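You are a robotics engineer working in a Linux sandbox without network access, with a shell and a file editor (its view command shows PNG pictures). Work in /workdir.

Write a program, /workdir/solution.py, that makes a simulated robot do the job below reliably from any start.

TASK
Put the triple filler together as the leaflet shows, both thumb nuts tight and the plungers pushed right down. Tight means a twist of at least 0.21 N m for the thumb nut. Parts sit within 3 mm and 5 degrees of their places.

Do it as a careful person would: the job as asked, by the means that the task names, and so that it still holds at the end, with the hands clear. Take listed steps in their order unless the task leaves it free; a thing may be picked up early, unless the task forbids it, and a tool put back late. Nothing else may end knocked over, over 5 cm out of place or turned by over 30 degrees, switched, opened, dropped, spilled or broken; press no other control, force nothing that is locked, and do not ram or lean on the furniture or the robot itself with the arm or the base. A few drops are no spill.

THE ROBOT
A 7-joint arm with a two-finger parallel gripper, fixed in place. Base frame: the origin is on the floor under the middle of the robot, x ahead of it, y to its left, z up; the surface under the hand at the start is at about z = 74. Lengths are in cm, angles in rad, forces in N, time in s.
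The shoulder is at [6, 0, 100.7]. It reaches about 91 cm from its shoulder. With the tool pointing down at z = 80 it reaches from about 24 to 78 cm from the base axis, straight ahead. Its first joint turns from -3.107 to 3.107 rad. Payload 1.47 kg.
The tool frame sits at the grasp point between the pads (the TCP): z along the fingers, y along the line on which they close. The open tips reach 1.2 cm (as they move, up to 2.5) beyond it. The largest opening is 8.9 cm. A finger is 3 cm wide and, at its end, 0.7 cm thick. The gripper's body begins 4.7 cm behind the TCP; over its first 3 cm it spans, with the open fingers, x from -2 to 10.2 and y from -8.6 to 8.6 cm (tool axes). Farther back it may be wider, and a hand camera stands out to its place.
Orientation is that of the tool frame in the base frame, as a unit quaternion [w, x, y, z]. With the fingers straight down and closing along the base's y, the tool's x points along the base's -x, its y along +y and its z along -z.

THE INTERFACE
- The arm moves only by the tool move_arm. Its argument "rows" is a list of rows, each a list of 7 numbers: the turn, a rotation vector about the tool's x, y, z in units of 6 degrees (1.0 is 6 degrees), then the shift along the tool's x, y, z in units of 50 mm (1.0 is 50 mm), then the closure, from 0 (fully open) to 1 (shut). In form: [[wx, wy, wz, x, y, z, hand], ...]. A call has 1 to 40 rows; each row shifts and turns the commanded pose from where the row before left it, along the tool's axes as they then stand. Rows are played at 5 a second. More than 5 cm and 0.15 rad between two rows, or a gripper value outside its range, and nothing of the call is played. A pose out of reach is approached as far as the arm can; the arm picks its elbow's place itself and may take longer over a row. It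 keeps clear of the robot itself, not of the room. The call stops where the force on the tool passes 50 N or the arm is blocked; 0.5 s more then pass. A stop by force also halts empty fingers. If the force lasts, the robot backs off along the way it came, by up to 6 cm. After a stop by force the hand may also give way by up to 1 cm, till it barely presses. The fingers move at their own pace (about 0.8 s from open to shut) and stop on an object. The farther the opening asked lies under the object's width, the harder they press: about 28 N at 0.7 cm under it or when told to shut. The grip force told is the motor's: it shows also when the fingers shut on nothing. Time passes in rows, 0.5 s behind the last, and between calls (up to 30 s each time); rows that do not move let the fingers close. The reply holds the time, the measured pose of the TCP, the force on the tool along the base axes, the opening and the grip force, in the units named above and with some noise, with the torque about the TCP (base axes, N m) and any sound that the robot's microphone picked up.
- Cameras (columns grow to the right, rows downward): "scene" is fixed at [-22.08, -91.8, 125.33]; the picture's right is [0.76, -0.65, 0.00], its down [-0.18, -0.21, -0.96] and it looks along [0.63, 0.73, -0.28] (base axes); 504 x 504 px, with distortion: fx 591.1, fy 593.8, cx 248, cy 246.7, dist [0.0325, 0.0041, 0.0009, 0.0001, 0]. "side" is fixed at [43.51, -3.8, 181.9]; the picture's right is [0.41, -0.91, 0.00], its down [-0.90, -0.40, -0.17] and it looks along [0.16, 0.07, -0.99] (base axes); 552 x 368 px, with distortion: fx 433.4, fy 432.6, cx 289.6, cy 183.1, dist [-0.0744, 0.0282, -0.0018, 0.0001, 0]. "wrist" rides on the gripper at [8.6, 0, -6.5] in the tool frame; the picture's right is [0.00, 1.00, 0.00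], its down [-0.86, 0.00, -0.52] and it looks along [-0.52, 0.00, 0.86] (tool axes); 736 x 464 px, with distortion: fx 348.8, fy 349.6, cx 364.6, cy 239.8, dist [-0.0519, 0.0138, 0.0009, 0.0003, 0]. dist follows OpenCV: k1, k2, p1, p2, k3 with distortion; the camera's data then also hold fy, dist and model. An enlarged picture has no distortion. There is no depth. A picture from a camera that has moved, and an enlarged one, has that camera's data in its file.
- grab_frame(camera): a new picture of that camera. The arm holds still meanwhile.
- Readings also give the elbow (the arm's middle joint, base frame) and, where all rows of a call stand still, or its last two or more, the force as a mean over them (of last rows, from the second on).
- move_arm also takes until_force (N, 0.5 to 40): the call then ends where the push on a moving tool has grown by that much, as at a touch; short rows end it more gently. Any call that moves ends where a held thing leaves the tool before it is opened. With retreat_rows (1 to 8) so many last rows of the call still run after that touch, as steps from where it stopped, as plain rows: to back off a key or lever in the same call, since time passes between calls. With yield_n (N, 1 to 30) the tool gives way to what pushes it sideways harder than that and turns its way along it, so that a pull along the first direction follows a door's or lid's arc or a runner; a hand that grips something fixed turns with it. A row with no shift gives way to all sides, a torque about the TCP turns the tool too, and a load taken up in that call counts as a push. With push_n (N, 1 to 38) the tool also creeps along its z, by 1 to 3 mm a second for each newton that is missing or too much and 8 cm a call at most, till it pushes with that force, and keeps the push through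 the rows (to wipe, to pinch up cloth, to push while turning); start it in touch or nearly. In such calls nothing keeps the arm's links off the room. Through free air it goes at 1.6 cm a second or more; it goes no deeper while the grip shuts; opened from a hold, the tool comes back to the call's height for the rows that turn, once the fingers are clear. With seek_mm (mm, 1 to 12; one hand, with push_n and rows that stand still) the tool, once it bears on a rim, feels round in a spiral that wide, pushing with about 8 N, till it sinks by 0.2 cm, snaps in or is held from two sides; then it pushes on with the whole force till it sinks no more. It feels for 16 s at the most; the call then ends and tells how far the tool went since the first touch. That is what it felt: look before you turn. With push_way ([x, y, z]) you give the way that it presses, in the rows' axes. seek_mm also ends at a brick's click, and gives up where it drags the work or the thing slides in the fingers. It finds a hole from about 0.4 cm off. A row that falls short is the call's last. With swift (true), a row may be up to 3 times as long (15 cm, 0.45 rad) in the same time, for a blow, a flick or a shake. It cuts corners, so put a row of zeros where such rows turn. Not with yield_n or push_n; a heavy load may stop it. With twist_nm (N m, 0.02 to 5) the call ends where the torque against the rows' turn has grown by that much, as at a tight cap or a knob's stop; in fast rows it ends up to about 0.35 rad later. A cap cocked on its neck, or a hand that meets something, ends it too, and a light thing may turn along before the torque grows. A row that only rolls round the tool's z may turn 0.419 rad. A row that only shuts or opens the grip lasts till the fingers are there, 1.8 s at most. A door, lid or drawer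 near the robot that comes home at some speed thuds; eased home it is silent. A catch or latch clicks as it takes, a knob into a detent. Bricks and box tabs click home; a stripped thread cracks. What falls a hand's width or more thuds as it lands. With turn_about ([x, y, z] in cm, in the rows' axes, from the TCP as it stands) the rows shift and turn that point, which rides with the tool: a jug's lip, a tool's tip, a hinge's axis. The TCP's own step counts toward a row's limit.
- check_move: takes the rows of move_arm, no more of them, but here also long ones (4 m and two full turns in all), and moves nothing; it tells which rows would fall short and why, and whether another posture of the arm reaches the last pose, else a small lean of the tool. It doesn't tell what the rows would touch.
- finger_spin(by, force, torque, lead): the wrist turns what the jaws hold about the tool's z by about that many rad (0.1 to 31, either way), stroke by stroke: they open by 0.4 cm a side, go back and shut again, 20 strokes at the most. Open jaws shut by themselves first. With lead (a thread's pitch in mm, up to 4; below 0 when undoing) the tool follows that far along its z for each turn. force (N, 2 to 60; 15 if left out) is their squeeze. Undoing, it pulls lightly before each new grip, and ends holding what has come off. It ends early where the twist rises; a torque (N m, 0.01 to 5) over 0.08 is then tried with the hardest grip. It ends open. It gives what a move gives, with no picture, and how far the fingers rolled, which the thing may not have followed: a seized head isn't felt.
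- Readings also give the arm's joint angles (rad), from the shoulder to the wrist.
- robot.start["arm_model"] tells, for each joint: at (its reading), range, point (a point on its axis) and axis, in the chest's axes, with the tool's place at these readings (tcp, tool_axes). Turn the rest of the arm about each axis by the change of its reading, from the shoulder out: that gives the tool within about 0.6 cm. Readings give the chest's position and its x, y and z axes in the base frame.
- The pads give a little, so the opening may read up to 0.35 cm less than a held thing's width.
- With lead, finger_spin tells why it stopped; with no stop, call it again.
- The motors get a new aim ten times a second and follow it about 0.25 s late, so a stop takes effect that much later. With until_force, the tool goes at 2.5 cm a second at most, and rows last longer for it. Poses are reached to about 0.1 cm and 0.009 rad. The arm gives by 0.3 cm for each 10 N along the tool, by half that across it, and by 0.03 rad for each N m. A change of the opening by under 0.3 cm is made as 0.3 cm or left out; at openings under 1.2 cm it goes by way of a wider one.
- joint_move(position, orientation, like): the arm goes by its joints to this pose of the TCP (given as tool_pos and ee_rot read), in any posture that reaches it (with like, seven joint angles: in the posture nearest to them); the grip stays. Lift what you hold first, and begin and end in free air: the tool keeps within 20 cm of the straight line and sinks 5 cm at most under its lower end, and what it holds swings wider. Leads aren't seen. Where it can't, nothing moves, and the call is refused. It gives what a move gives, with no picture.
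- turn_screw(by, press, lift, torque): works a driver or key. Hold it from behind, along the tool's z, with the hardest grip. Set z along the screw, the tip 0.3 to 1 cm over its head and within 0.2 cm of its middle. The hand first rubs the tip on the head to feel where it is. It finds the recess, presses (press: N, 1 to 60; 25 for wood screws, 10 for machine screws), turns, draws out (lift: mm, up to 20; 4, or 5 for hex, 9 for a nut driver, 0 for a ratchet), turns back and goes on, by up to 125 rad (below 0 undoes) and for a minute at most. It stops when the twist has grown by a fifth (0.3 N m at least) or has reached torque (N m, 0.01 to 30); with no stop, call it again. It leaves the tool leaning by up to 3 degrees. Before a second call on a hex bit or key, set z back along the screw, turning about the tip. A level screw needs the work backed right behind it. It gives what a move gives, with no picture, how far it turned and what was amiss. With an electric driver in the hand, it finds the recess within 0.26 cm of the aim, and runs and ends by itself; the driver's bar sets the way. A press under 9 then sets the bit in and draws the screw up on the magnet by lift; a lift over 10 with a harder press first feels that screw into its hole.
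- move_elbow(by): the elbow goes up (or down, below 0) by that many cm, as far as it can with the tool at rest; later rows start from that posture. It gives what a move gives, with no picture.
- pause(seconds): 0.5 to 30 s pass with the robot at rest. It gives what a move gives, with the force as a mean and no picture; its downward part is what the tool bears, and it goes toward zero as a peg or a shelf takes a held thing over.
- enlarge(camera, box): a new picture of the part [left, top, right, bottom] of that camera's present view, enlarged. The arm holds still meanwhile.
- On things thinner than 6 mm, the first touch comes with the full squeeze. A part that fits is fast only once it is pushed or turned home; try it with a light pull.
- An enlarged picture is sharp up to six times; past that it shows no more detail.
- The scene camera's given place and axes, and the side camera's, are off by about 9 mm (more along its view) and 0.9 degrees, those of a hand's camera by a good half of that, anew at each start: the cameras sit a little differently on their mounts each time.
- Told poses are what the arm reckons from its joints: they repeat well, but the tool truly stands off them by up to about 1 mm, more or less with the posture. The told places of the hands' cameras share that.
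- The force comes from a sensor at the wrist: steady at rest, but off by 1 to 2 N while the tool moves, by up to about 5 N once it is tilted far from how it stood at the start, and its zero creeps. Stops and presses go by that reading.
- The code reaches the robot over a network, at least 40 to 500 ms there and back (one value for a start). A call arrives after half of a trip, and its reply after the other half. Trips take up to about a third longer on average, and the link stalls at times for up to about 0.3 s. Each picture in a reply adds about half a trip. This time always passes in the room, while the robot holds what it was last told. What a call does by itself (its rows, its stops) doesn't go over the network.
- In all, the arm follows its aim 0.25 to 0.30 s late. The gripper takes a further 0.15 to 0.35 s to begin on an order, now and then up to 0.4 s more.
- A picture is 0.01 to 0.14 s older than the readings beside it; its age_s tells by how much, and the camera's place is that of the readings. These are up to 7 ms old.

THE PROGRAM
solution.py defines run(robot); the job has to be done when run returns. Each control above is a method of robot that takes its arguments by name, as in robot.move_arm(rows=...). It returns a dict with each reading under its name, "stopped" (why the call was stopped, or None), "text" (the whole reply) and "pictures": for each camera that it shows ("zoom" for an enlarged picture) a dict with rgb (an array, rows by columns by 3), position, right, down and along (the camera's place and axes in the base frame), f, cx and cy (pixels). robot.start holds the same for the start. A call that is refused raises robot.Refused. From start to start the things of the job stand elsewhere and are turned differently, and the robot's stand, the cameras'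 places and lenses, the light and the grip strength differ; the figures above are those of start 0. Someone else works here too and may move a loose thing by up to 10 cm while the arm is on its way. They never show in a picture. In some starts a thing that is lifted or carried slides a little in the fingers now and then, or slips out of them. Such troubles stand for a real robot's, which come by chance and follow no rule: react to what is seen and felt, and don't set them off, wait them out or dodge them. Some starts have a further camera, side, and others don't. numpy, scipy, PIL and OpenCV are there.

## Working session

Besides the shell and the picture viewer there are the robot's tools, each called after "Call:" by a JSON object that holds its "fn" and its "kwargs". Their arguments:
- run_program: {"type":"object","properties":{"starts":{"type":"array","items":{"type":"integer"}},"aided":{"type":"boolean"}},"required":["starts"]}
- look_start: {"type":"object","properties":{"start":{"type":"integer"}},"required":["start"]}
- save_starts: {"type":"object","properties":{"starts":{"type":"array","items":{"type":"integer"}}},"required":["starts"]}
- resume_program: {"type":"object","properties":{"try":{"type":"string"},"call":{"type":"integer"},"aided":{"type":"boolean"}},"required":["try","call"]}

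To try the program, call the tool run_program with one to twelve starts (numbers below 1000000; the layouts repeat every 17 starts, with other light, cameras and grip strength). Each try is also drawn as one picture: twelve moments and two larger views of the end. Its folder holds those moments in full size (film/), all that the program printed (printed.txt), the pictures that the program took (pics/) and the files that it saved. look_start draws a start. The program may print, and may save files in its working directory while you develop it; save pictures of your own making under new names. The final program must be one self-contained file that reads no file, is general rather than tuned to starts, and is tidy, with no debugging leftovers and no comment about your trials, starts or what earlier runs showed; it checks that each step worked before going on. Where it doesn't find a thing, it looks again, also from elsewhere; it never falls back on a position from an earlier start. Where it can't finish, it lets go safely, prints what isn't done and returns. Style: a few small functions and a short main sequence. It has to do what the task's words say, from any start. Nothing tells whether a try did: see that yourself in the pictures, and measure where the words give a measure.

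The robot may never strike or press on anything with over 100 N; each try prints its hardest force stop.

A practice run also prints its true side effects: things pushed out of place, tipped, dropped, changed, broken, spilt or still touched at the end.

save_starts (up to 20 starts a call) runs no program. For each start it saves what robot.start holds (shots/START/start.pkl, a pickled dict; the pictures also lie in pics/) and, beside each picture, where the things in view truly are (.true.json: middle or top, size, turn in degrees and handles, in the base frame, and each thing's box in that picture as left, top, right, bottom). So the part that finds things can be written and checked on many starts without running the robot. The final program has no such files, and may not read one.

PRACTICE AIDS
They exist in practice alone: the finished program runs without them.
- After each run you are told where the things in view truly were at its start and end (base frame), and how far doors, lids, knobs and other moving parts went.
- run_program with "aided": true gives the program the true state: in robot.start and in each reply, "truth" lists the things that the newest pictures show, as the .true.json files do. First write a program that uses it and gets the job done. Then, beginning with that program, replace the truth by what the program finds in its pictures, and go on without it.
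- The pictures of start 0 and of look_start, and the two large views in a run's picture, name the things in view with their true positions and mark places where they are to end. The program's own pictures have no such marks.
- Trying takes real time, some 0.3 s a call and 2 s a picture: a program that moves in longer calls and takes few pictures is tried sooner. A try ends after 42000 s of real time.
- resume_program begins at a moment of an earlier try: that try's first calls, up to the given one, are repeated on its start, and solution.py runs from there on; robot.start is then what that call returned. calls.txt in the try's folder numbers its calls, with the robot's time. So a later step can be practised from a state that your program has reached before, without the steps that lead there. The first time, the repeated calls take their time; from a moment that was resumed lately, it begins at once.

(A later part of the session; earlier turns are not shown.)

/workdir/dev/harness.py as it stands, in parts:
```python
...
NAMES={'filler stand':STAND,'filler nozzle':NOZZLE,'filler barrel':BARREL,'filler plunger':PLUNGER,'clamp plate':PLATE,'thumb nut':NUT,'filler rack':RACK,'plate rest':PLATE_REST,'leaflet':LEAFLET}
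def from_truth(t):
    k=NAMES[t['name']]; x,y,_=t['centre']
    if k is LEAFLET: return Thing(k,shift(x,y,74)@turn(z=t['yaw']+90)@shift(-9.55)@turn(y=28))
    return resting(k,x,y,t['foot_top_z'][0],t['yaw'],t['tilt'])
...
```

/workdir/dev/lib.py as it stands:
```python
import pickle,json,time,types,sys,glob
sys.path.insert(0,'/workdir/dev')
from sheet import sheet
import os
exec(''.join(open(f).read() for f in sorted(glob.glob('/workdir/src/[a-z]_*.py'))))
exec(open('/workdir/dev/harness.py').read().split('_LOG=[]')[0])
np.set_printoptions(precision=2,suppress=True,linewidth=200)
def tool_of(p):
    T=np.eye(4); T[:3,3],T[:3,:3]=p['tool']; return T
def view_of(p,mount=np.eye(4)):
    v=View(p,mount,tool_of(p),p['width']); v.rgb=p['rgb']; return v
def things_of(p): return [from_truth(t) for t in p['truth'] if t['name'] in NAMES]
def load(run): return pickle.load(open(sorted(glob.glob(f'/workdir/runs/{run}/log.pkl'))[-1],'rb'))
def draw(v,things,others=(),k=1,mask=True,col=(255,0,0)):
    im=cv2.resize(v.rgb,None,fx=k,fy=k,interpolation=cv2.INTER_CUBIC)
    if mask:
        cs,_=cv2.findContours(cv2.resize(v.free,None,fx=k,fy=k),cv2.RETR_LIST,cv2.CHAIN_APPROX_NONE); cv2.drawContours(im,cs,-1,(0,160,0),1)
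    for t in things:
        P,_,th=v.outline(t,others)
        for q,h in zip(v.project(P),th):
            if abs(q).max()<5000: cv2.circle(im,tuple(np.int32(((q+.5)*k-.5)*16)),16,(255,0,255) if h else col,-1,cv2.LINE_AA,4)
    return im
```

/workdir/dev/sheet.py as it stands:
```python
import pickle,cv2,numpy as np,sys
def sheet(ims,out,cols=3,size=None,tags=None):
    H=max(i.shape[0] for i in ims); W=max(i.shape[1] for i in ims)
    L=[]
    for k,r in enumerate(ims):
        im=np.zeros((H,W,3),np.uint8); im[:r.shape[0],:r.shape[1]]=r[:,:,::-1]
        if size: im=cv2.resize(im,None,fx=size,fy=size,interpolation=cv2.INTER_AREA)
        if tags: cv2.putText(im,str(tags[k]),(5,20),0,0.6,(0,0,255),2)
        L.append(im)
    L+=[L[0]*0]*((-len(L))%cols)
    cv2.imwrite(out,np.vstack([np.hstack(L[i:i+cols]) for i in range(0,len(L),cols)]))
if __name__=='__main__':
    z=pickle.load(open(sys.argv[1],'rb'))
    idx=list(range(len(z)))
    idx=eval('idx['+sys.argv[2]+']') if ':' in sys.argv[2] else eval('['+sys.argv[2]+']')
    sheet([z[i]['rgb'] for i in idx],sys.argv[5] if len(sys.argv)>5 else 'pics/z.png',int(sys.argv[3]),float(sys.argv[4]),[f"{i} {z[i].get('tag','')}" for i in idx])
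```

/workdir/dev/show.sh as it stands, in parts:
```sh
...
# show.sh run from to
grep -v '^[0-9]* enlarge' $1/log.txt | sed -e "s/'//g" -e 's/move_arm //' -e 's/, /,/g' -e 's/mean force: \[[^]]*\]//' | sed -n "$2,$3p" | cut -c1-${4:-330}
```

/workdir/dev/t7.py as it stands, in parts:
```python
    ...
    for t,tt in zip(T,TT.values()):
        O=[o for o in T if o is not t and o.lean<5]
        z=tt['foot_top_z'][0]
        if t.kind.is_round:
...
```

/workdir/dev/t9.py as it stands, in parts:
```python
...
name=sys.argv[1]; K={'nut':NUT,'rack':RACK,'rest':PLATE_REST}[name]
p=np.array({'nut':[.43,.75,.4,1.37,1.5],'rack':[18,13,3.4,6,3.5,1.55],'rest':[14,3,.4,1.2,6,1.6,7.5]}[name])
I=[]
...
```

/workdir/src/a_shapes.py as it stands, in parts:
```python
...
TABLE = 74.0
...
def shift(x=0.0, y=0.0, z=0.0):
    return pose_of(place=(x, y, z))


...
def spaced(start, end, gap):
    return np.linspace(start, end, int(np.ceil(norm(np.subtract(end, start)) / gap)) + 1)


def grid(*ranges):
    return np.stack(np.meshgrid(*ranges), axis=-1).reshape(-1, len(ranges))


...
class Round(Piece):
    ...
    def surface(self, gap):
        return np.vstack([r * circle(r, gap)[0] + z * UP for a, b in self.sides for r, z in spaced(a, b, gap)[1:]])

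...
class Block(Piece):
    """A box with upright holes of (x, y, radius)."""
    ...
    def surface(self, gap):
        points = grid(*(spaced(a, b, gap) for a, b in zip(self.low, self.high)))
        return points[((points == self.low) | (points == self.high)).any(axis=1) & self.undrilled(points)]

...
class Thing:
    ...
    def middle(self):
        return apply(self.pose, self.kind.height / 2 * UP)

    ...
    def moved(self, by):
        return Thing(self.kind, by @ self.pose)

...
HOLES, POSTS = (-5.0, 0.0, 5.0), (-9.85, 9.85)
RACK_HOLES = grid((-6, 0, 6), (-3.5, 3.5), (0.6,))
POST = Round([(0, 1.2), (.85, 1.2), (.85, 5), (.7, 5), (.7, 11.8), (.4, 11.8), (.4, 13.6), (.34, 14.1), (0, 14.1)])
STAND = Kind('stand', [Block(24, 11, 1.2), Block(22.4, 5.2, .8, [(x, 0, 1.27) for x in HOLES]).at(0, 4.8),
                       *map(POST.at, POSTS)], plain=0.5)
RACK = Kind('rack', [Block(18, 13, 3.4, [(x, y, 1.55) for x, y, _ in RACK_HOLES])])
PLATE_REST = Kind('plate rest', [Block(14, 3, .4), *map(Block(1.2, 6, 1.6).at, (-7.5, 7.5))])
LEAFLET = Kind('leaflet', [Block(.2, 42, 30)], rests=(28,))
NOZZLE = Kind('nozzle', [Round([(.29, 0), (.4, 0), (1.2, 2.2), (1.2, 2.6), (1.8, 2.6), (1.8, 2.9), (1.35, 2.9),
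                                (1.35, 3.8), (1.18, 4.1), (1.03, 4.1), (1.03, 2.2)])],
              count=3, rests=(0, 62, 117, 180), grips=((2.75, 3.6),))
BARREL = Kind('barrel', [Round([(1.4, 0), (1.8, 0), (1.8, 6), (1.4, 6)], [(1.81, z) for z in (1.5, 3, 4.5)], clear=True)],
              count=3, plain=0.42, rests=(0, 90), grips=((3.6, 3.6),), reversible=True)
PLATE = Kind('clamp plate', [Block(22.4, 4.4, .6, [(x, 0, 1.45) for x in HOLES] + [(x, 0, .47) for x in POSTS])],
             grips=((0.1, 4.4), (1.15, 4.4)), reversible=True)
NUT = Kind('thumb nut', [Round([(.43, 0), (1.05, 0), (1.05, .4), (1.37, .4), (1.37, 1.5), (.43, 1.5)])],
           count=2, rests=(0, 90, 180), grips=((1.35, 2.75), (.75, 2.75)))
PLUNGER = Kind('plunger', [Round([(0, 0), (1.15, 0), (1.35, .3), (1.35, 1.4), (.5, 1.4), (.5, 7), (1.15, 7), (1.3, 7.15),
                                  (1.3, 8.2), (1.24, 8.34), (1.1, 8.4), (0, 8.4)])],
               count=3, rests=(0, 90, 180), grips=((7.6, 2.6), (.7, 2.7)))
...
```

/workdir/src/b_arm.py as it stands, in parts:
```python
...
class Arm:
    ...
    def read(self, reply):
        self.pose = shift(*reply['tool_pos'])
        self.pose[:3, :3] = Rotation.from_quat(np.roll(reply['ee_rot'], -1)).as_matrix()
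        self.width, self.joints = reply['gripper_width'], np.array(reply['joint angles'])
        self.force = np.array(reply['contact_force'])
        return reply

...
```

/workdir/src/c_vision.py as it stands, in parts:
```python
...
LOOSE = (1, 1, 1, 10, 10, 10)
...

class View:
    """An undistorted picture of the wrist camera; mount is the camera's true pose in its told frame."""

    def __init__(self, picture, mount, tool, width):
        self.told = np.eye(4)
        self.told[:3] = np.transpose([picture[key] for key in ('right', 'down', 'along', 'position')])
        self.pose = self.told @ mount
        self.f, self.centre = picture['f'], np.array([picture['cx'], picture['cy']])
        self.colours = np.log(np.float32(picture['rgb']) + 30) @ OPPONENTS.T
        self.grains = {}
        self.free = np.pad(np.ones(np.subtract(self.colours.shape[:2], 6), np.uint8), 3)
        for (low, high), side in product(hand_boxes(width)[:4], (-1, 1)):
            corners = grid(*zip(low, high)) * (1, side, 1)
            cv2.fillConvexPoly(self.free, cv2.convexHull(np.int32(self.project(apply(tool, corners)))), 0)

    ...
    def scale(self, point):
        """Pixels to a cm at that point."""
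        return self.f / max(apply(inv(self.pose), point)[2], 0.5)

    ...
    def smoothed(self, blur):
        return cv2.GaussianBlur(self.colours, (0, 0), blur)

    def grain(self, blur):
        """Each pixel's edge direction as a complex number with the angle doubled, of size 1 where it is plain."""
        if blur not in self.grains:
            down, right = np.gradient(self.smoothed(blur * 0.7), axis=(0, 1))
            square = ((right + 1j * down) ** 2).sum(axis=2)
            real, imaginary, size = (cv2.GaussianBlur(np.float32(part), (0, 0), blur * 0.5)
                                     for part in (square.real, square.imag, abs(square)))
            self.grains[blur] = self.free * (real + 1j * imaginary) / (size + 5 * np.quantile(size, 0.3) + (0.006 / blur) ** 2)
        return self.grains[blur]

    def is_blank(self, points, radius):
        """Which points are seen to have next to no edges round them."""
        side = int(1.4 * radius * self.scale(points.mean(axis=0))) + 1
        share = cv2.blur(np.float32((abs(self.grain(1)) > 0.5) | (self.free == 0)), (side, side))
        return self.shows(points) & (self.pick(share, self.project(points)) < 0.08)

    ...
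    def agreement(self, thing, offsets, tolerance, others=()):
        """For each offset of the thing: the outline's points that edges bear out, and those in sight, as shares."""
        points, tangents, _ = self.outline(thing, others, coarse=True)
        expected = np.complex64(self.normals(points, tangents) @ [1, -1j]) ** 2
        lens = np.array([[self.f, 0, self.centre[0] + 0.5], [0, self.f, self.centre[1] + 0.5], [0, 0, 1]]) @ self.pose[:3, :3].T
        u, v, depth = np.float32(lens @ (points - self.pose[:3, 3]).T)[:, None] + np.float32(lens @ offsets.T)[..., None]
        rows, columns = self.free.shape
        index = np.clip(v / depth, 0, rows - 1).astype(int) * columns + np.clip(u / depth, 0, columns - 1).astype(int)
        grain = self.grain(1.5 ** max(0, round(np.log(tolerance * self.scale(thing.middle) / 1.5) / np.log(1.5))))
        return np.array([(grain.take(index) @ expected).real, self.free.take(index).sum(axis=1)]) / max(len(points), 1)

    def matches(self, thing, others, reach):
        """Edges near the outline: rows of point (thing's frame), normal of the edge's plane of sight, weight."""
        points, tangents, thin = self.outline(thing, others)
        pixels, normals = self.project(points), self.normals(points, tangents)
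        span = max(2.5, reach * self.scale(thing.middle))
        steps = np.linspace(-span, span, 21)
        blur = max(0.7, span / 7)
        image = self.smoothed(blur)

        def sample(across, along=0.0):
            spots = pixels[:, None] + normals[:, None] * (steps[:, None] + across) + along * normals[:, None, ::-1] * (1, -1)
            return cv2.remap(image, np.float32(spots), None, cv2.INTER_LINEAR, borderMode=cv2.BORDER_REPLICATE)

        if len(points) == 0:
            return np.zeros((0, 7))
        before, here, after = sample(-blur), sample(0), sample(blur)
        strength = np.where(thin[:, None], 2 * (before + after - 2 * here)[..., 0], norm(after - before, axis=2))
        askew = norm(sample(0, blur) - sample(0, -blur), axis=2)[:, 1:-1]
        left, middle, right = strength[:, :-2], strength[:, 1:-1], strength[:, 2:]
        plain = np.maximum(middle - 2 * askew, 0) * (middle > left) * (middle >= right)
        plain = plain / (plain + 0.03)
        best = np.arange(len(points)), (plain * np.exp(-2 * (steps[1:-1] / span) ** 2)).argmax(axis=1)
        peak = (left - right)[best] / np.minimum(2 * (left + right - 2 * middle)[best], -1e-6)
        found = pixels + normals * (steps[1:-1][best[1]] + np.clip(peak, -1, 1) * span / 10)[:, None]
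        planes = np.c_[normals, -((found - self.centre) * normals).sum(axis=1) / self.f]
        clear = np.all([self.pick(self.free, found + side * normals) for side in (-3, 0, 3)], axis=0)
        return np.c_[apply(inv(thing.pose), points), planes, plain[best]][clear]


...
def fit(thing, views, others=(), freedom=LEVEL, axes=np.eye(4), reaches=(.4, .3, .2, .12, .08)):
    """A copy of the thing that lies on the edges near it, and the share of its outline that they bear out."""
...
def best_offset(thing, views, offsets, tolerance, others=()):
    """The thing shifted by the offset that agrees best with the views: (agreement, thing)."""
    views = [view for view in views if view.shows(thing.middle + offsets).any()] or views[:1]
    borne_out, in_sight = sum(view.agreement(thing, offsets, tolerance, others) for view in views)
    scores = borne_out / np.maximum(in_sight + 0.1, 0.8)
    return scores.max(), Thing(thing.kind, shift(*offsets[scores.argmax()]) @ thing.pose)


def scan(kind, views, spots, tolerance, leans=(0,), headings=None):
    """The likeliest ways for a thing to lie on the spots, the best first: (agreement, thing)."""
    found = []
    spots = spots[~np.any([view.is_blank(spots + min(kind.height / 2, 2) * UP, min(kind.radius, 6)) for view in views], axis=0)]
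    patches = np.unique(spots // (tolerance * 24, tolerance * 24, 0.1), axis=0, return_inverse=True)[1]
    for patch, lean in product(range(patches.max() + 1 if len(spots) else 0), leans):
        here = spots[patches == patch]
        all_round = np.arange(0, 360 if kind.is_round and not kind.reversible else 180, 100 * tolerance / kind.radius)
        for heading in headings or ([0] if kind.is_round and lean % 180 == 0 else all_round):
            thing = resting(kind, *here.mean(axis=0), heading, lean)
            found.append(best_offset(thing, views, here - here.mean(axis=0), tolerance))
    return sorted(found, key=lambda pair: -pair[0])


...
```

View /workdir/pics/z.png

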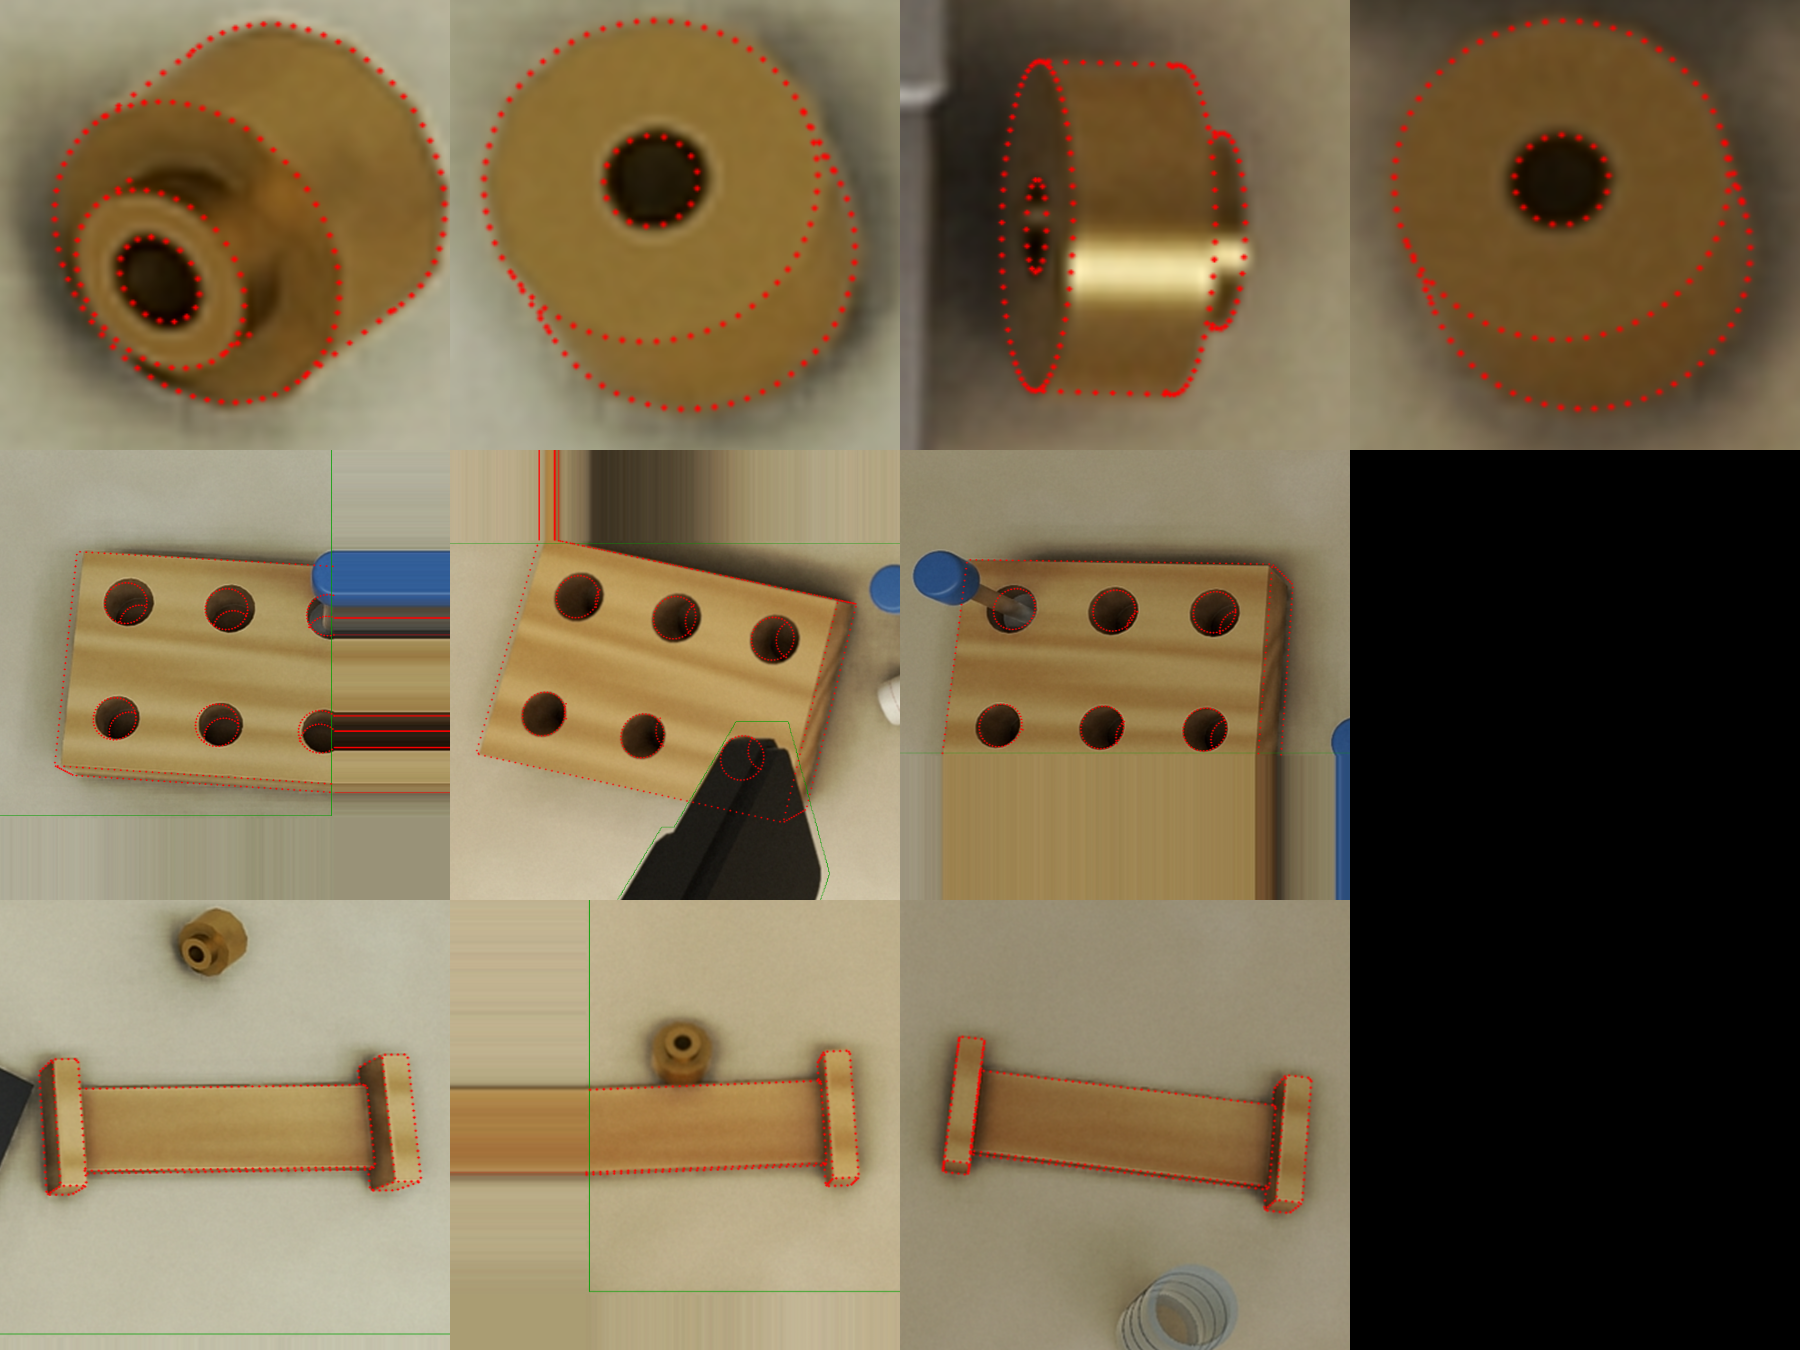

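```bash
cd /workdir/dev && export OMP_NUM_THREADS=1 OPENBLAS_NUM_THREADS=1; sed -i "s/\[18,13,3.4,6,3.5,1.55\]/[18,13,3.4,6,3.5,1.33]/" t9.py; python3 t9.py rack; cd ..; python3 - <<'E'
import json,glob
for s in range(17):
    seen={}
    for f in glob.glob(f'shots/{s}/pics/*.true.json'):
        for t in json.load(open(f))['things']:
            if t['name'] in('leaflet','filler rack','filler stand'): seen[t['name']]=(t['centre'],t['yaw'],t['size'])
    print(s,seen.get('leaflet'),seen.get('filler rack',[0,0,0])[1:],seen.get('filler stand')[1:])
E
grep -h -B3 -A1 'left the tool' runs/010_*/log.txt | grep -v enlarge | sed -e "s/'//g" -e 's/move_arm //' -e 's/, /,/g' | cut -c1-250
```

```text
0.4640284672258977
rack 0.3 [18.   13.    3.4   6.    3.5   1.33] 0.464
rack 0.15 [18.   13.    3.4   6.    3.35  1.33] 0.484
rack 0.07 [17.93 12.93  3.47  6.    3.42  1.33] 0.501
rack 0.035 [17.93 12.93  3.43  6.    3.38  1.33] 0.512
0 None (-94.0, [18.0, 13.0, 3.4]) (-87.0, [24.0, 11.0, 14.1])
1 None [0, 0] (-103.0, [24.0, 11.0, 14.1])
2 None (-88.0, [18.0, 13.0, 3.4]) (-90.0, [24.0, 11.0, 14.1])
3 None [0, 0] (-92.0, [24.0, 11.0, 14.1])
4 None [0, 0] (4.0, [24.0, 11.0, 14.1])
5 None (-102.0, [18.0, 13.0, 3.4]) (104.0, [24.0, 11.0, 14.1])
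6 None [0, 0] (-88.0, [24.0, 11.0, 14.1])
7 None (-90.0, [18.0, 13.0, 3.4]) (12.0, [24.0, 11.0, 14.1])
8 None [0, 0] (85.0, [24.0, 11.0, 14.1])
9 None (-114.0, [18.0, 13.0, 3.4]) (-76.0, [24.0, 11.0, 14.1])
10 None (-101.0, [18.0, 13.0, 3.4]) (140.0, [24.0, 11.0, 14.1])
11 None [0, 0] (-90.0, [24.0, 11.0, 14.1])
12 None (-90.0, [18.0, 13.0, 3.4]) (-90.0, [24.0, 11.0, 14.1])
13 None [0, 0] (166.0, [24.0, 11.0, 14.1])
14 None [0, 0] (-145.0, [24.0, 11.0, 14.1])
15 None [0, 0] (180.0, [24.0, 11.0, 14.1])
16 None [0, 0] (71.0, [24.0, 11.0, 14.1])
23 {rows: 1} t42.2 p[64.68,0.33,78.27] F[0.1,0.2,0.1] T[-0.04,0.02,-0.01] w3.52 g27.8 mean force: [0.17,0.08,0.06]
25 {rows: 4} t44.3 p[64.64,0.33,81.27] F[0.1,-0.1,-0.8] T[0.01,0.02,-0.01] w3.52 g28.0 
26 {rows: 4} t46.0 p[60.48,-3.4,86.79] F[0.0,-0.4,0.2] T[0.05,0.02,0.0] w0.0 g22.6 stopped in row 4: the held thing left the tool; the commanded pose is now the measured one
# EXC Setback(stopped in row 4: the held thing left the tool; the commanded pose is now the measured one)
27 {rows: 1} t47.9 p[60.52,-3.42,86.82] F[0.1,-0.2,-0.1] T[0.03,0.01,-0.01] w7.01 g0.0 mean force: [0.11,-0.24,-0.1]
--
42 {rows: 1} t77.4 p[55.35,-29.02,78.97] F[0.0,-0.1,0.1] T[0.01,0.01,-0.01] w3.55 g27.9 mean force: [-0.01,-0.1,0.11]
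44 {rows: 4} t79.5 p[55.39,-28.99,82.06] F[0.1,-0.3,-0.8] T[0.04,0.01,-0.01] w3.55 g27.9 
45 {rows: 9} t81.2 p[55.29,-28.9,91.46] F[-0.5,-0.1,-0.9] T[0.03,-0.08,-0.01] w0.0 g22.7 stopped in row 4: the held thing left the tool; the commanded pose is now the measured one
# EXC Setback(stopped in row 4: the held thing left the tool; the commanded pose is now the measured one)
46 {rows: 1} t83.0 p[55.3,-28.91,91.51] F[-0.1,0.1,-0.2] T[-0.01,-0.03,-0.01] w7.04 g0.2 mean force: [-0.17,0.09,-0.22]
--
34 {rows: 1} t64.2 p[42.28,11.77,77.99] F[0.3,-0.3,0.1] T[-0.01,0.01,-0.01] w3.56 g27.8 mean force: [0.26,-0.16,0.22]
36 {rows: 4} t66.2 p[42.31,11.78,81.05] F[0.1,-0.2,-0.6] T[0.03,0.01,0.0] w3.56 g27.6 
37 {rows: 8} t68.9 p[52.98,3.37,86.76] F[0.0,-0.1,-0.1] T[0.0,0.01,0.0] w0.0 g18.9 stopped in row 8: the held thing left the tool; the commanded pose is now the measured one
# EXC Setback(stopped in row 8: the held thing left the tool; the commanded pose is now the measured one)
38 {rows: 1} t70.7 p[52.96,3.34,86.76] F[-0.2,-0.1,0.1] T[0.01,-0.02,0.0] w6.96 g0.1 mean force: [0.06,-0.08,-0.1]
--
73 {rows: 8,until_force: 8} t111.7 p[71.12,31.63,83.78] F[0.1,0.3,0.4] T[-0.05,0.03,-0.01] w4.1 g0.1 
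74 {rows: 1} t113.1 p[71.08,31.62,83.86] F[0.3,0.9,1.0] T[-0.1,0.02,-0.02] w2.55 g27.7 mean force: [0.25,0.55,0.57]
76 {rows: 4} t114.8 p[71.09,31.58,86.82] F[0.5,0.3,0.3] T[-0.05,0.07,0.0] w0.0 g14.5 stopped in row 4: the held thing left the tool; the commanded pose is now the measured one
# EXC Setback(stopped in row 4: the held thing left the tool; the commanded pose is now the measured one)
77 {rows: 1} t116.6 p[71.08,31.58,86.81] F[0.6,0.4,0.2] T[-0.07,0.09,0.0] w7.03 g0.1 mean force: [0.44,0.33,0.2]
--
82 {rows: 1} t126.4 p[46.03,11.7,83.05] F[0.2,0.4,0.3] T[-0.04,0.04,0.0] w2.55 g28.3 mean force: [0.15,0.22,0.28]
84 {rows: 4} t127.9 p[45.95,11.69,86.04] F[0.5,-0.1,0.0] T[0.01,0.09,0.0] w2.55 g0.3 
85 {rows: 5} t128.6 p[45.95,11.74,87.99] F[-0.1,0.4,0.4] T[-0.08,-0.01,0.0] w0.0 g15.8 stopped in row 1: the held thing left the tool; the commanded pose is now the measured one
# EXC Setback(stopped in row 1: the held thing left the tool; the commanded pose is now the measured one)
86 {rows: 1} t130.4 p[45.98,11.75,88.01] F[0.1,0.6,0.4] T[-0.1,0.02,0.01] w6.95 g0.1 mean force: [0.13,0.35,0.38]
```

```bash
cd /workdir && python3 - <<'E'
s=open('src/a_shapes.py').read()
s=s.replace("(-3.5, 3.5), (0.6,))","(-3.4, 3.4), (0.6,))").replace("[(x, y, 1.55) for x, y, _ in RACK_HOLES])])","[(x, y, 1.35) for x, y, _ in RACK_HOLES])], plain=0.48)")
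s=s.replace("Block(14, 3, .4)","Block(14, 4, .4)")
s=s.replace("[(.43, 0), (1.05, 0), (1.05, .4), (1.37, .4), (1.37, 1.5), (.43, 1.5)]","[(.41, 0), (.8, 0), (.8, .4), (1.36, .4), (1.36, 1.5), (.41, 1.5)]")
open('src/a_shapes.py','w').write(s)
E
cd dev; python3 - <<'E'
from lib import *
for r in sorted(glob.glob('/workdir/runs/0[01][690]_start*')):
    L=pickle.load(open(r+'/log.pkl','rb'))
    TT={t['name']:t for p in L[:3] for t in p['truth']}
    t=TT.get('leaflet'); 
    if t:
        s=int(r.split('start')[1]); M=np.load(f'mount{s}.npy')[0]
        V=[view_of(p,M) for p in L[:3]]; u=from_truth(t); w,q=fit(u,V,reaches=(2,1,.6,.3,.1)); x,q2=fit(w,V,freedom=LOOSE,reaches=(1,.6,.3,.1))
        print(r[-11:],t['centre'],t['yaw'],t['size'],u.middle,w.middle,'%.2f'%q,x.middle,'%.1f %.2f'%(x.lean,q2),[n for n in TT if n not in NAMES])
E
```

```text
/006_start0 [94.2, 1.0, 87.3] -91.0 [42.0, 19.3, 26.5] [91.69  1.04 87.24] [92.03  0.94 87.24] 0.55 [92.33  0.93 87.6 ] 30.5 0.68 []
/006_start1 [91.1, 9.0, 87.3] -92.0 [42.0, 19.3, 26.5] [88.59  9.09 87.24] [88.64  8.81 87.24] 0.50 [88.96  8.74 87.24] 30.0 0.54 []Traceback (most recent call last):
  File "<stdin>", line 3, in <module>
FileNotFoundError: [Errno 2] No such file or directory: '/workdir/runs/006_start2/log.pkl'
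```

```bash
cd /workdir/dev; export OMP_NUM_THREADS=1 OPENBLAS_NUM_THREADS=1; python3 - <<'E'
from lib import *
for r in sorted(glob.glob('/workdir/runs/0[01][690]_start*/log.pkl')):
    L=pickle.load(open(r,'rb')); r=r[:-8]
    TT={t['name']:t for p in L[:3] for t in p['truth']}
    t=TT.get('leaflet'); 
    if t:
        s=int(r.split('start')[1]); M=np.load(f'mount{s}.npy')[0]
        V=[view_of(p,M) for p in L[:3]]; u=from_truth(t); w,q=fit(u,V,reaches=(2,1,.6,.3,.1)); x,q2=fit(w,V,freedom=LOOSE,reaches=(1,.6,.3,.1))
        print(s,t['yaw'],t['size'],w.middle,'%.2f'%q,x.middle,'%.1f %.2f'%(x.lean,q2),[n for n in TT if n not in NAMES])
E
```

```text
0 -91.0 [42.0, 19.3, 26.5] [92.03  0.94 87.24] 0.55 [92.33  0.93 87.6 ] 30.5 0.68 []
1 -92.0 [42.0, 19.3, 26.5] [88.64  8.81 87.24] 0.50 [88.96  8.74 87.24] 30.0 0.54 []
3 -90.0 [42.0, 19.3, 26.5] [92.67 -1.49 87.24] 0.76 [92.73 -1.47 87.62] 29.7 0.88 []
4 -87.0 [42.0, 19.3, 26.5] [90.41  3.24 87.24] 0.51 [90.52  3.24 87.53] 29.4 0.62 []
5 -89.0 [42.0, 19.3, 26.5] [91.37 -2.24 87.24] 0.43 [91.61 -2.44 87.48] 30.0 0.48 []
7 -89.0 [42.0, 19.3, 26.5] [92.33  0.75 87.24] 0.49 [92.24  0.6  87.97] 29.5 0.65 []
8 -90.0 [42.0, 19.3, 26.5] [ 92.07 -10.68  87.24] 0.69 [ 92.27 -10.63  87.52] 30.1 0.86 []
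```

```bash
cd /workdir && sed -i "s/Block(.2, 42, 30)\], rests=(28,)/Block(.2, 42, 30.5)], rests=(30,)/" src/a_shapes.py && sed -i 's/shift(-9.55)@turn(y=28)/shift(-9.7)@turn(y=30)/' dev/harness.py && python3 - <<'E'
v=open('src/c_vision.py').read()
v=v.replace('''        self.grains = {}
''','''        self.smoothed, self.grain = lru_cache(self.smoothed), lru_cache(self.grain)
''')
a=v.index('        if blur not in self.grains:'); b=v.index('    def is_blank')
v=v[:a]+'''        down, right = np.gradient(self.smoothed(blur * 0.7), axis=(0, 1))
        square = ((right + 1j * down) ** 2).sum(axis=2)
        real, imaginary, size = (cv2.GaussianBlur(np.float32(part), (0, 0), blur * 0.5)
                                 for part in (square.real, square.imag, abs(square)))
        return self.free * (real + 1j * imaginary) / (size + 5 * np.quantile(size, 0.3) + (0.006 / blur) ** 2)

'''+v[b:]
v=v.replace("blur = max(0.7, span / 7)","blur = 0.7 * in_steps(span / 5)")
v=v.replace("self.grain(1.5 ** max(0, round(np.log(tolerance * self.scale(thing.middle) / 1.5) / np.log(1.5))))","self.grain(in_steps(tolerance * self.scale(thing.middle) / 1.5))")
v=v.replace('''class View:''','''def in_steps(blur):
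    """The nearest of a few widths, so that blurred pictures can be used again."""
    return 1.5 ** int(np.clip(round(np.log(blur) / np.log(1.5)), 0, 7))


class View:''')
v=v.replace("Thing(thing.kind, shift(*offsets[scores.argmax()]) @ thing.pose)","thing.moved(shift(*offsets[scores.argmax()]))")
v=v.replace('''def scan(kind, views, spots, tolerance, leans=(0,), headings=None):''','''def scan(kind, views, spots, tolerance, leans=(0,), headings=(), others=()):''').replace("here - here.mean(axis=0), tolerance))","here - here.mean(axis=0), tolerance, others))")
open('src/c_vision.py','w').write(v)
E
cat > src/e_scene.py <<'E'
# ---------------------------------------------------------------- finding things

TABLE_SPOTS = (spaced(24, 104, 0.3), spaced(-68, 68, 0.3), [TABLE])


def settled(thing, views, others):
    """The thing fitted as it rests on a level top, or askew if that fits clearly better: (likeness, thing)."""
    others = [other for other in others if other is not thing]
    level, support = fit(thing, views, others, reaches=(.4, .25, .15, .08) if thing.kind.is_round else (1, .6, .3, .15, .08))
    if thing.kind.grips and support > 0.3 * thing.kind.plain:
        askew, better = fit(level, views, others, LOOSE)
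        if better > 1.15 * support and askew.surface[:, 2].min() > TABLE - 0.2:
            level, support = askew, better / 1.15
    return support / thing.kind.plain, level


def candidates(kind, views, spots, leans, known, headings=()):
    """Things of the kind that may lie on the spots, beside those known: (likeness, thing) pairs."""
    picked = []
    for agreement, thing in scan(kind, views, spots, 0.3 if kind.is_round else 0.7, leans, headings):
        if len(picked) < 8 and agreement > 0.25 and not any(map(thing.overlaps, known)):
            if sum(norm(thing.middle - other.middle) < 2 for other in picked) < len(leans):
                picked.append(thing)
    return [settled(thing, views, known) for thing in picked]
E
cat > dev/t10.py <<'E'
from lib import *
for s in eval(sys.argv[1]):
    L=load(f'010_start{s}'); M,pose=np.load(f'/workdir/dev/mount{s}.npy')
    P=L[-15:]; V=[view_of(p,M) for i,p in enumerate(P) if i%5]
    TT={(t['name'],tuple(np.round(t['centre']))):t for p in P[::5] for t in p['truth'] if t['name'] in NAMES}.values()
    known=[Thing(STAND,pose)]
    for kind in (RACK,LEAFLET,PLATE_REST,PLATE,PLUNGER,BARREL,NOZZLE,NUT):
        t0=time.time(); g=.3 if kind.is_round else .7
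        spots=grid(spaced(80 if kind is LEAFLET else 24,104,g),spaced(-68,68,g),[TABLE])
        C=sorted(candidates(kind,V,spots,kind.rests,known,tuple(range(-12,13,2)) if kind is LEAFLET else ()),key=lambda p:-p[0])
        tr=[t for t in TT if NAMES[t['name']] is kind]
        def tag(t):
            d=[(norm(t.middle-u['centre']),u['tilt']) for u in tr]
            return ('*%d>%d'%(min(d)[1],t.lean) if d and min(d)[0]<1 else '(%d,%d,%d)'%(*t.middle[:2],t.lean))
        print(s,kind.name,'%.0fs'%(time.time()-t0),[u['tilt'] for u in tr],' '.join('%.2f%s'%(q,tag(t)) for q,t in C[:2 if not kind.is_round else 8]),flush=True)
        if not kind.is_round and C[0][0]>.6: known.append(C[0][1])
E
cd dev; export OMP_NUM_THREADS=1 OPENBLAS_NUM_THREADS=1; time (python3 t10.py 17,25 >/tmp/a & python3 t10.py 22,28 >/tmp/b; wait); cat /tmp/a /tmp/b
```

```text
17 rack 6s [0] 1.07*0>0 0.60(66,35,0)
17 leaflet 1s [] 0.67(92,1,29) 0.14(90,0,29)
17 plate rest 4s [0] 1.12*0>0 0.33(61,-11,0)
17 clamp plate 7s [5] 0.88*5>6 0.43(68,-14,0)
17 plunger 14s [90, 90, 0] 1.05*0>0 1.03*0>179 0.98*90>90 0.98*90>90 0.97*90>90 0.92*90>90 0.92*90>90 0.84*90>90
17 barrel 9s [0, 0, 0] 1.19*0>0 1.06*0>0 0.93*0>0 0.50(61,1,0) 0.35(55,29,90) 0.33(56,27,90) 0.32(56,29,90) 0.26(52,25,0)
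17 nozzle 18s [0, 0, 62] 1.10*0>0 0.37(81,13,180) 0.36(78,-26,117) 0.35(82,13,62) 0.34(80,-27,62) 0.34(82,13,62) 0.30(79,-27,62) 0.30(79,-27,62)
17 thumb nut 6s [90, 0] 1.13*0>0 1.03*90>90 0.66(54,29,90) 0.64*0>179 0.53(53,29,90) 0.42(68,-13,0) 0.39(57,14,90) 0.34(59,-10,0)
25 rack 6s [0] 1.07*0>0 0.60(69,12,0)
25 leaflet 1s [] 1.05(92,-10,29) 0.50(92,0,29)
25 plate rest 3s [0] 1.08*0>0 0.53(60,-22,0)
25 clamp plate 6s [17] 0.56*17>0 0.47(61,-13,9)
25 plunger 17s [90, 90, 0] 1.02*0>0 0.92*90>90 0.81*90>90 0.80*90>90 0.79*90>90 0.76*0>180 0.70*90>90 0.68*90>90
25 barrel 10s [90, 0, 0] 1.28(32,59,90) 1.05*0>0 1.00*0>0 0.92*90>90 0.92(95,-3,90) 0.54*0>0 0.34(60,-18,1) 0.31(60,-23,0)
25 nozzle 18s [62, 62, 0] 0.97*0>0 0.93*62>62 0.92*62>62 0.35(51,-44,3) 0.32(60,-18,174) 0.31(61,-18,62) 0.26(61,-19,62) 0.20(60,-23,180)
25 thumb nut 6s [0, 48] 0.99*0>0 0.68(92,60,90) 0.64(33,60,90) 0.63(53,10,90) 0.62*0>178 0.53(33,61,90) 0.49(54,61,90) 0.48(94,-13,90)
22 rack 7s [0] 0.98*0>0 0.50(52,22,0)
22 leaflet 2s [] 0.82(92,-1,29) 0.70(92,0,29)
22 plate rest 4s [0] 0.93*0>0 0.37(87,66,0)
22 clamp plate 6s [7] 0.80*7>7 0.27(53,66,0)
22 plunger 16s [90, 90, 0] 0.91*0>0 0.84*90>90 0.84*90>90 0.77*90>90 0.76*90>90 0.75*90>90 0.72*0>180 0.29(51,25,0)
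22 barrel 10s [90, 0, 0] 0.93*0>0 0.86*0>0 0.56(61,-7,90) 0.55(30,65,90) 0.48(61,-6,90) 0.33(60,0,90) 0.24(61,-3,0) 0.19(61,-8,0)
22 nozzle 17s [0, 117, 62] 0.50(53,-26,0) 0.40(68,-28,180) 0.32(67,-27,122) 0.31(83,36,62) 0.29(83,36,62) 0.27(52,-42,0) 0.25(83,36,62) 0.23(83,37,62)
22 thumb nut 6s [169, 90] 0.91*90>90 0.84*169>167 0.81*90>90 0.81*90>90 0.64(34,64,89) 0.60(34,65,87) 0.51*169>0 0.45(94,-3,97)
28 rack 7s [0] 1.07*0>0 0.59(99,2,0)
28 leaflet 2s [] 1.06(92,5,29) 0.42(92,-5,29)
28 plate rest 3s [0] 1.10*0>0 0.28(71,10,0)
28 clamp plate 6s [171] 0.63(86,15,0) 0.30(70,-8,0)
28 plunger 15s [90, 90, 0] 0.79*90>90 0.66*90>90 0.65*90>90 0.64(94,-1,97) 0.50(94,-1,90) 0.33(52,0,0) 0.27(58,-25,0) 0.26(52,0,180)
28 barrel 10s [90, 0, 0] 1.04*0>0 1.03*0>0 0.48(90,23,92) 0.39(52,0,0) 0.32(52,0,0) 0.32(55,6,90) 0.31(55,7,90) 0.17(51,7,0)
28 nozzle 17s [0, 180, 0] 1.10*0>0 0.94*180>180 0.53(58,-25,0) 0.46(73,-29,62) 0.45(73,-29,62) 0.26(72,-29,116) 0.24(72,-30,117) 0.21(73,-24,117)
28 thumb nut 5s [90, 0] 0.81(94,-17,81) 0.51(57,6,92) 0.50(95,-5,90) 0.48(52,0,0) 0.48(94,5,90) 0.44(95,5,90) 0.43(57,7,90) 0.19(57,6,90)
real	2m15.518s
user	4m15.699s
sys	0m1.915s
```

```bash
cd /workdir/dev; export OMP_NUM_THREADS=1 OPENBLAS_NUM_THREADS=1; sed -i "s/z=tt\['foot_top_z'\]\[0\]/z=max(74,tt['foot_top_z'][0])/; s/        O=\[o for o in T if o is not t and o.lean<5\]/        O=[o for o in T if o is not t and o.lean<5]\n        if tt['tilt']<3: continue/" t7.py; (python3 t7.py 17,20,22 & python3 t7.py 25,28,32; wait); cd ..; python3 - <<'E'
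import sys; sys.path.insert(0,'dev')
from sheet import *
import glob,json
ims=[]
for s in range(17):
    im=cv2.imread(f'shots/{s}/pics/000_scene.png')[:,:,::-1]
    B=np.array([t['box'] for t in json.load(open(f'shots/{s}/pics/000_scene.true.json'))['things']])
    c=(B[:,:2].min(0)+B[:,2:].max(0))/2
    ims.append(cv2.resize(cv2.getRectSubPix(np.ascontiguousarray(im),(320,150),tuple(map(float,c))),None,fx=1.4,fy=1.4))
sheet(ims,'pics/z.png',4)
E
```

```text
17 b nut(90,z0.0) a0.59 q0.62/0.65 w0.67 d0.5; ozzle(62,z0.0) a0.36 q0.48/0.49 w0.46 d1.8; plate(5,z0.0) a0.71 q0.36/0.61 w0.50 d0.0; unger(90,z0.0) a0.67 q0.59/0.64 w0.56 d0.3; unger(90,z0.0) a0.68 q0.50/0.51 w0.54 d0.6
25 arrel(90,z0.0) a0.40 q0.39/0.39 w0.32 d0.7; b nut(48,z0.0) a0.43 q0.27/0.39 w0.29 d1.7; ozzle(62,z0.0) a0.33 q0.15/0.17 w0.19 d2.3; ozzle(62,z0.0) a0.62 q0.56/0.60 w0.49 d1.7; plate(17,z0.0) a0.41 q0.16/0.23 w0.24 d1.0; unger(90,z0.0) a0.63 q0.47/0.52 w0.45 d0.2; unger(90,z0.0) a0.63 q0.50/0.51 w0.51 d0.3
20 b nut(90,z0.0) a0.44 q0.50/0.52 w0.42 d0.5; ozzle(85,z4.0) a0.25 q0.17/0.19 w0.25 d1.8; plate(73,z2.0) a0.78 q0.61/0.65 w0.61 d0.1; unger(6,z5.3) a0.53 q0.21/0.35 w0.28 d0.4
28 arrel(90,z0.0) a0.40 q0.16/0.17 w0.17 d1.4; b nut(90,z0.0) a0.29 q0.25/0.26 w0.26 d0.5; ozzle(180,z0.0) a0.69 q0.57/0.57 w0.57 d0.1; plate(171,z0.0) a0.35 q0.16/0.17 w0.21 d0.2; unger(90,z0.0) a0.00 q0.00/0.00 w0.00 d2.2; unger(90,z0.0) a0.62 q0.40/0.43 w0.43 d0.3
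32 b nut(133,z0.0) a0.36 q0.18/0.20 w0.21 d0.4; plate(19,z0.0) a0.35 q0.20/0.22 w0.23 d0.4
22 arrel(90,z0.0) a0.20 q0.26/0.25 w0.20 d0.7; b nut(169,z0.0) a0.65 q0.34/0.57 w0.37 d0.1; b nut(90,z0.0) a0.74 q0.48/0.56 w0.54 d0.6; ozzle(117,z0.0) a0.44 q0.35/0.41 w0.33 d0.6; ozzle(62,z0.0) a0.34 q0.43/0.44 w0.35 d1.3; plate(7,z0.0) a0.77 q0.57/0.60 w0.59 d0.1; unger(90,z0.0) a0.63 q0.42/0.43 w0.43 d0.6; unger(90,z0.0) a0.66 q0.45/0.47 w0.43 d0.5
```

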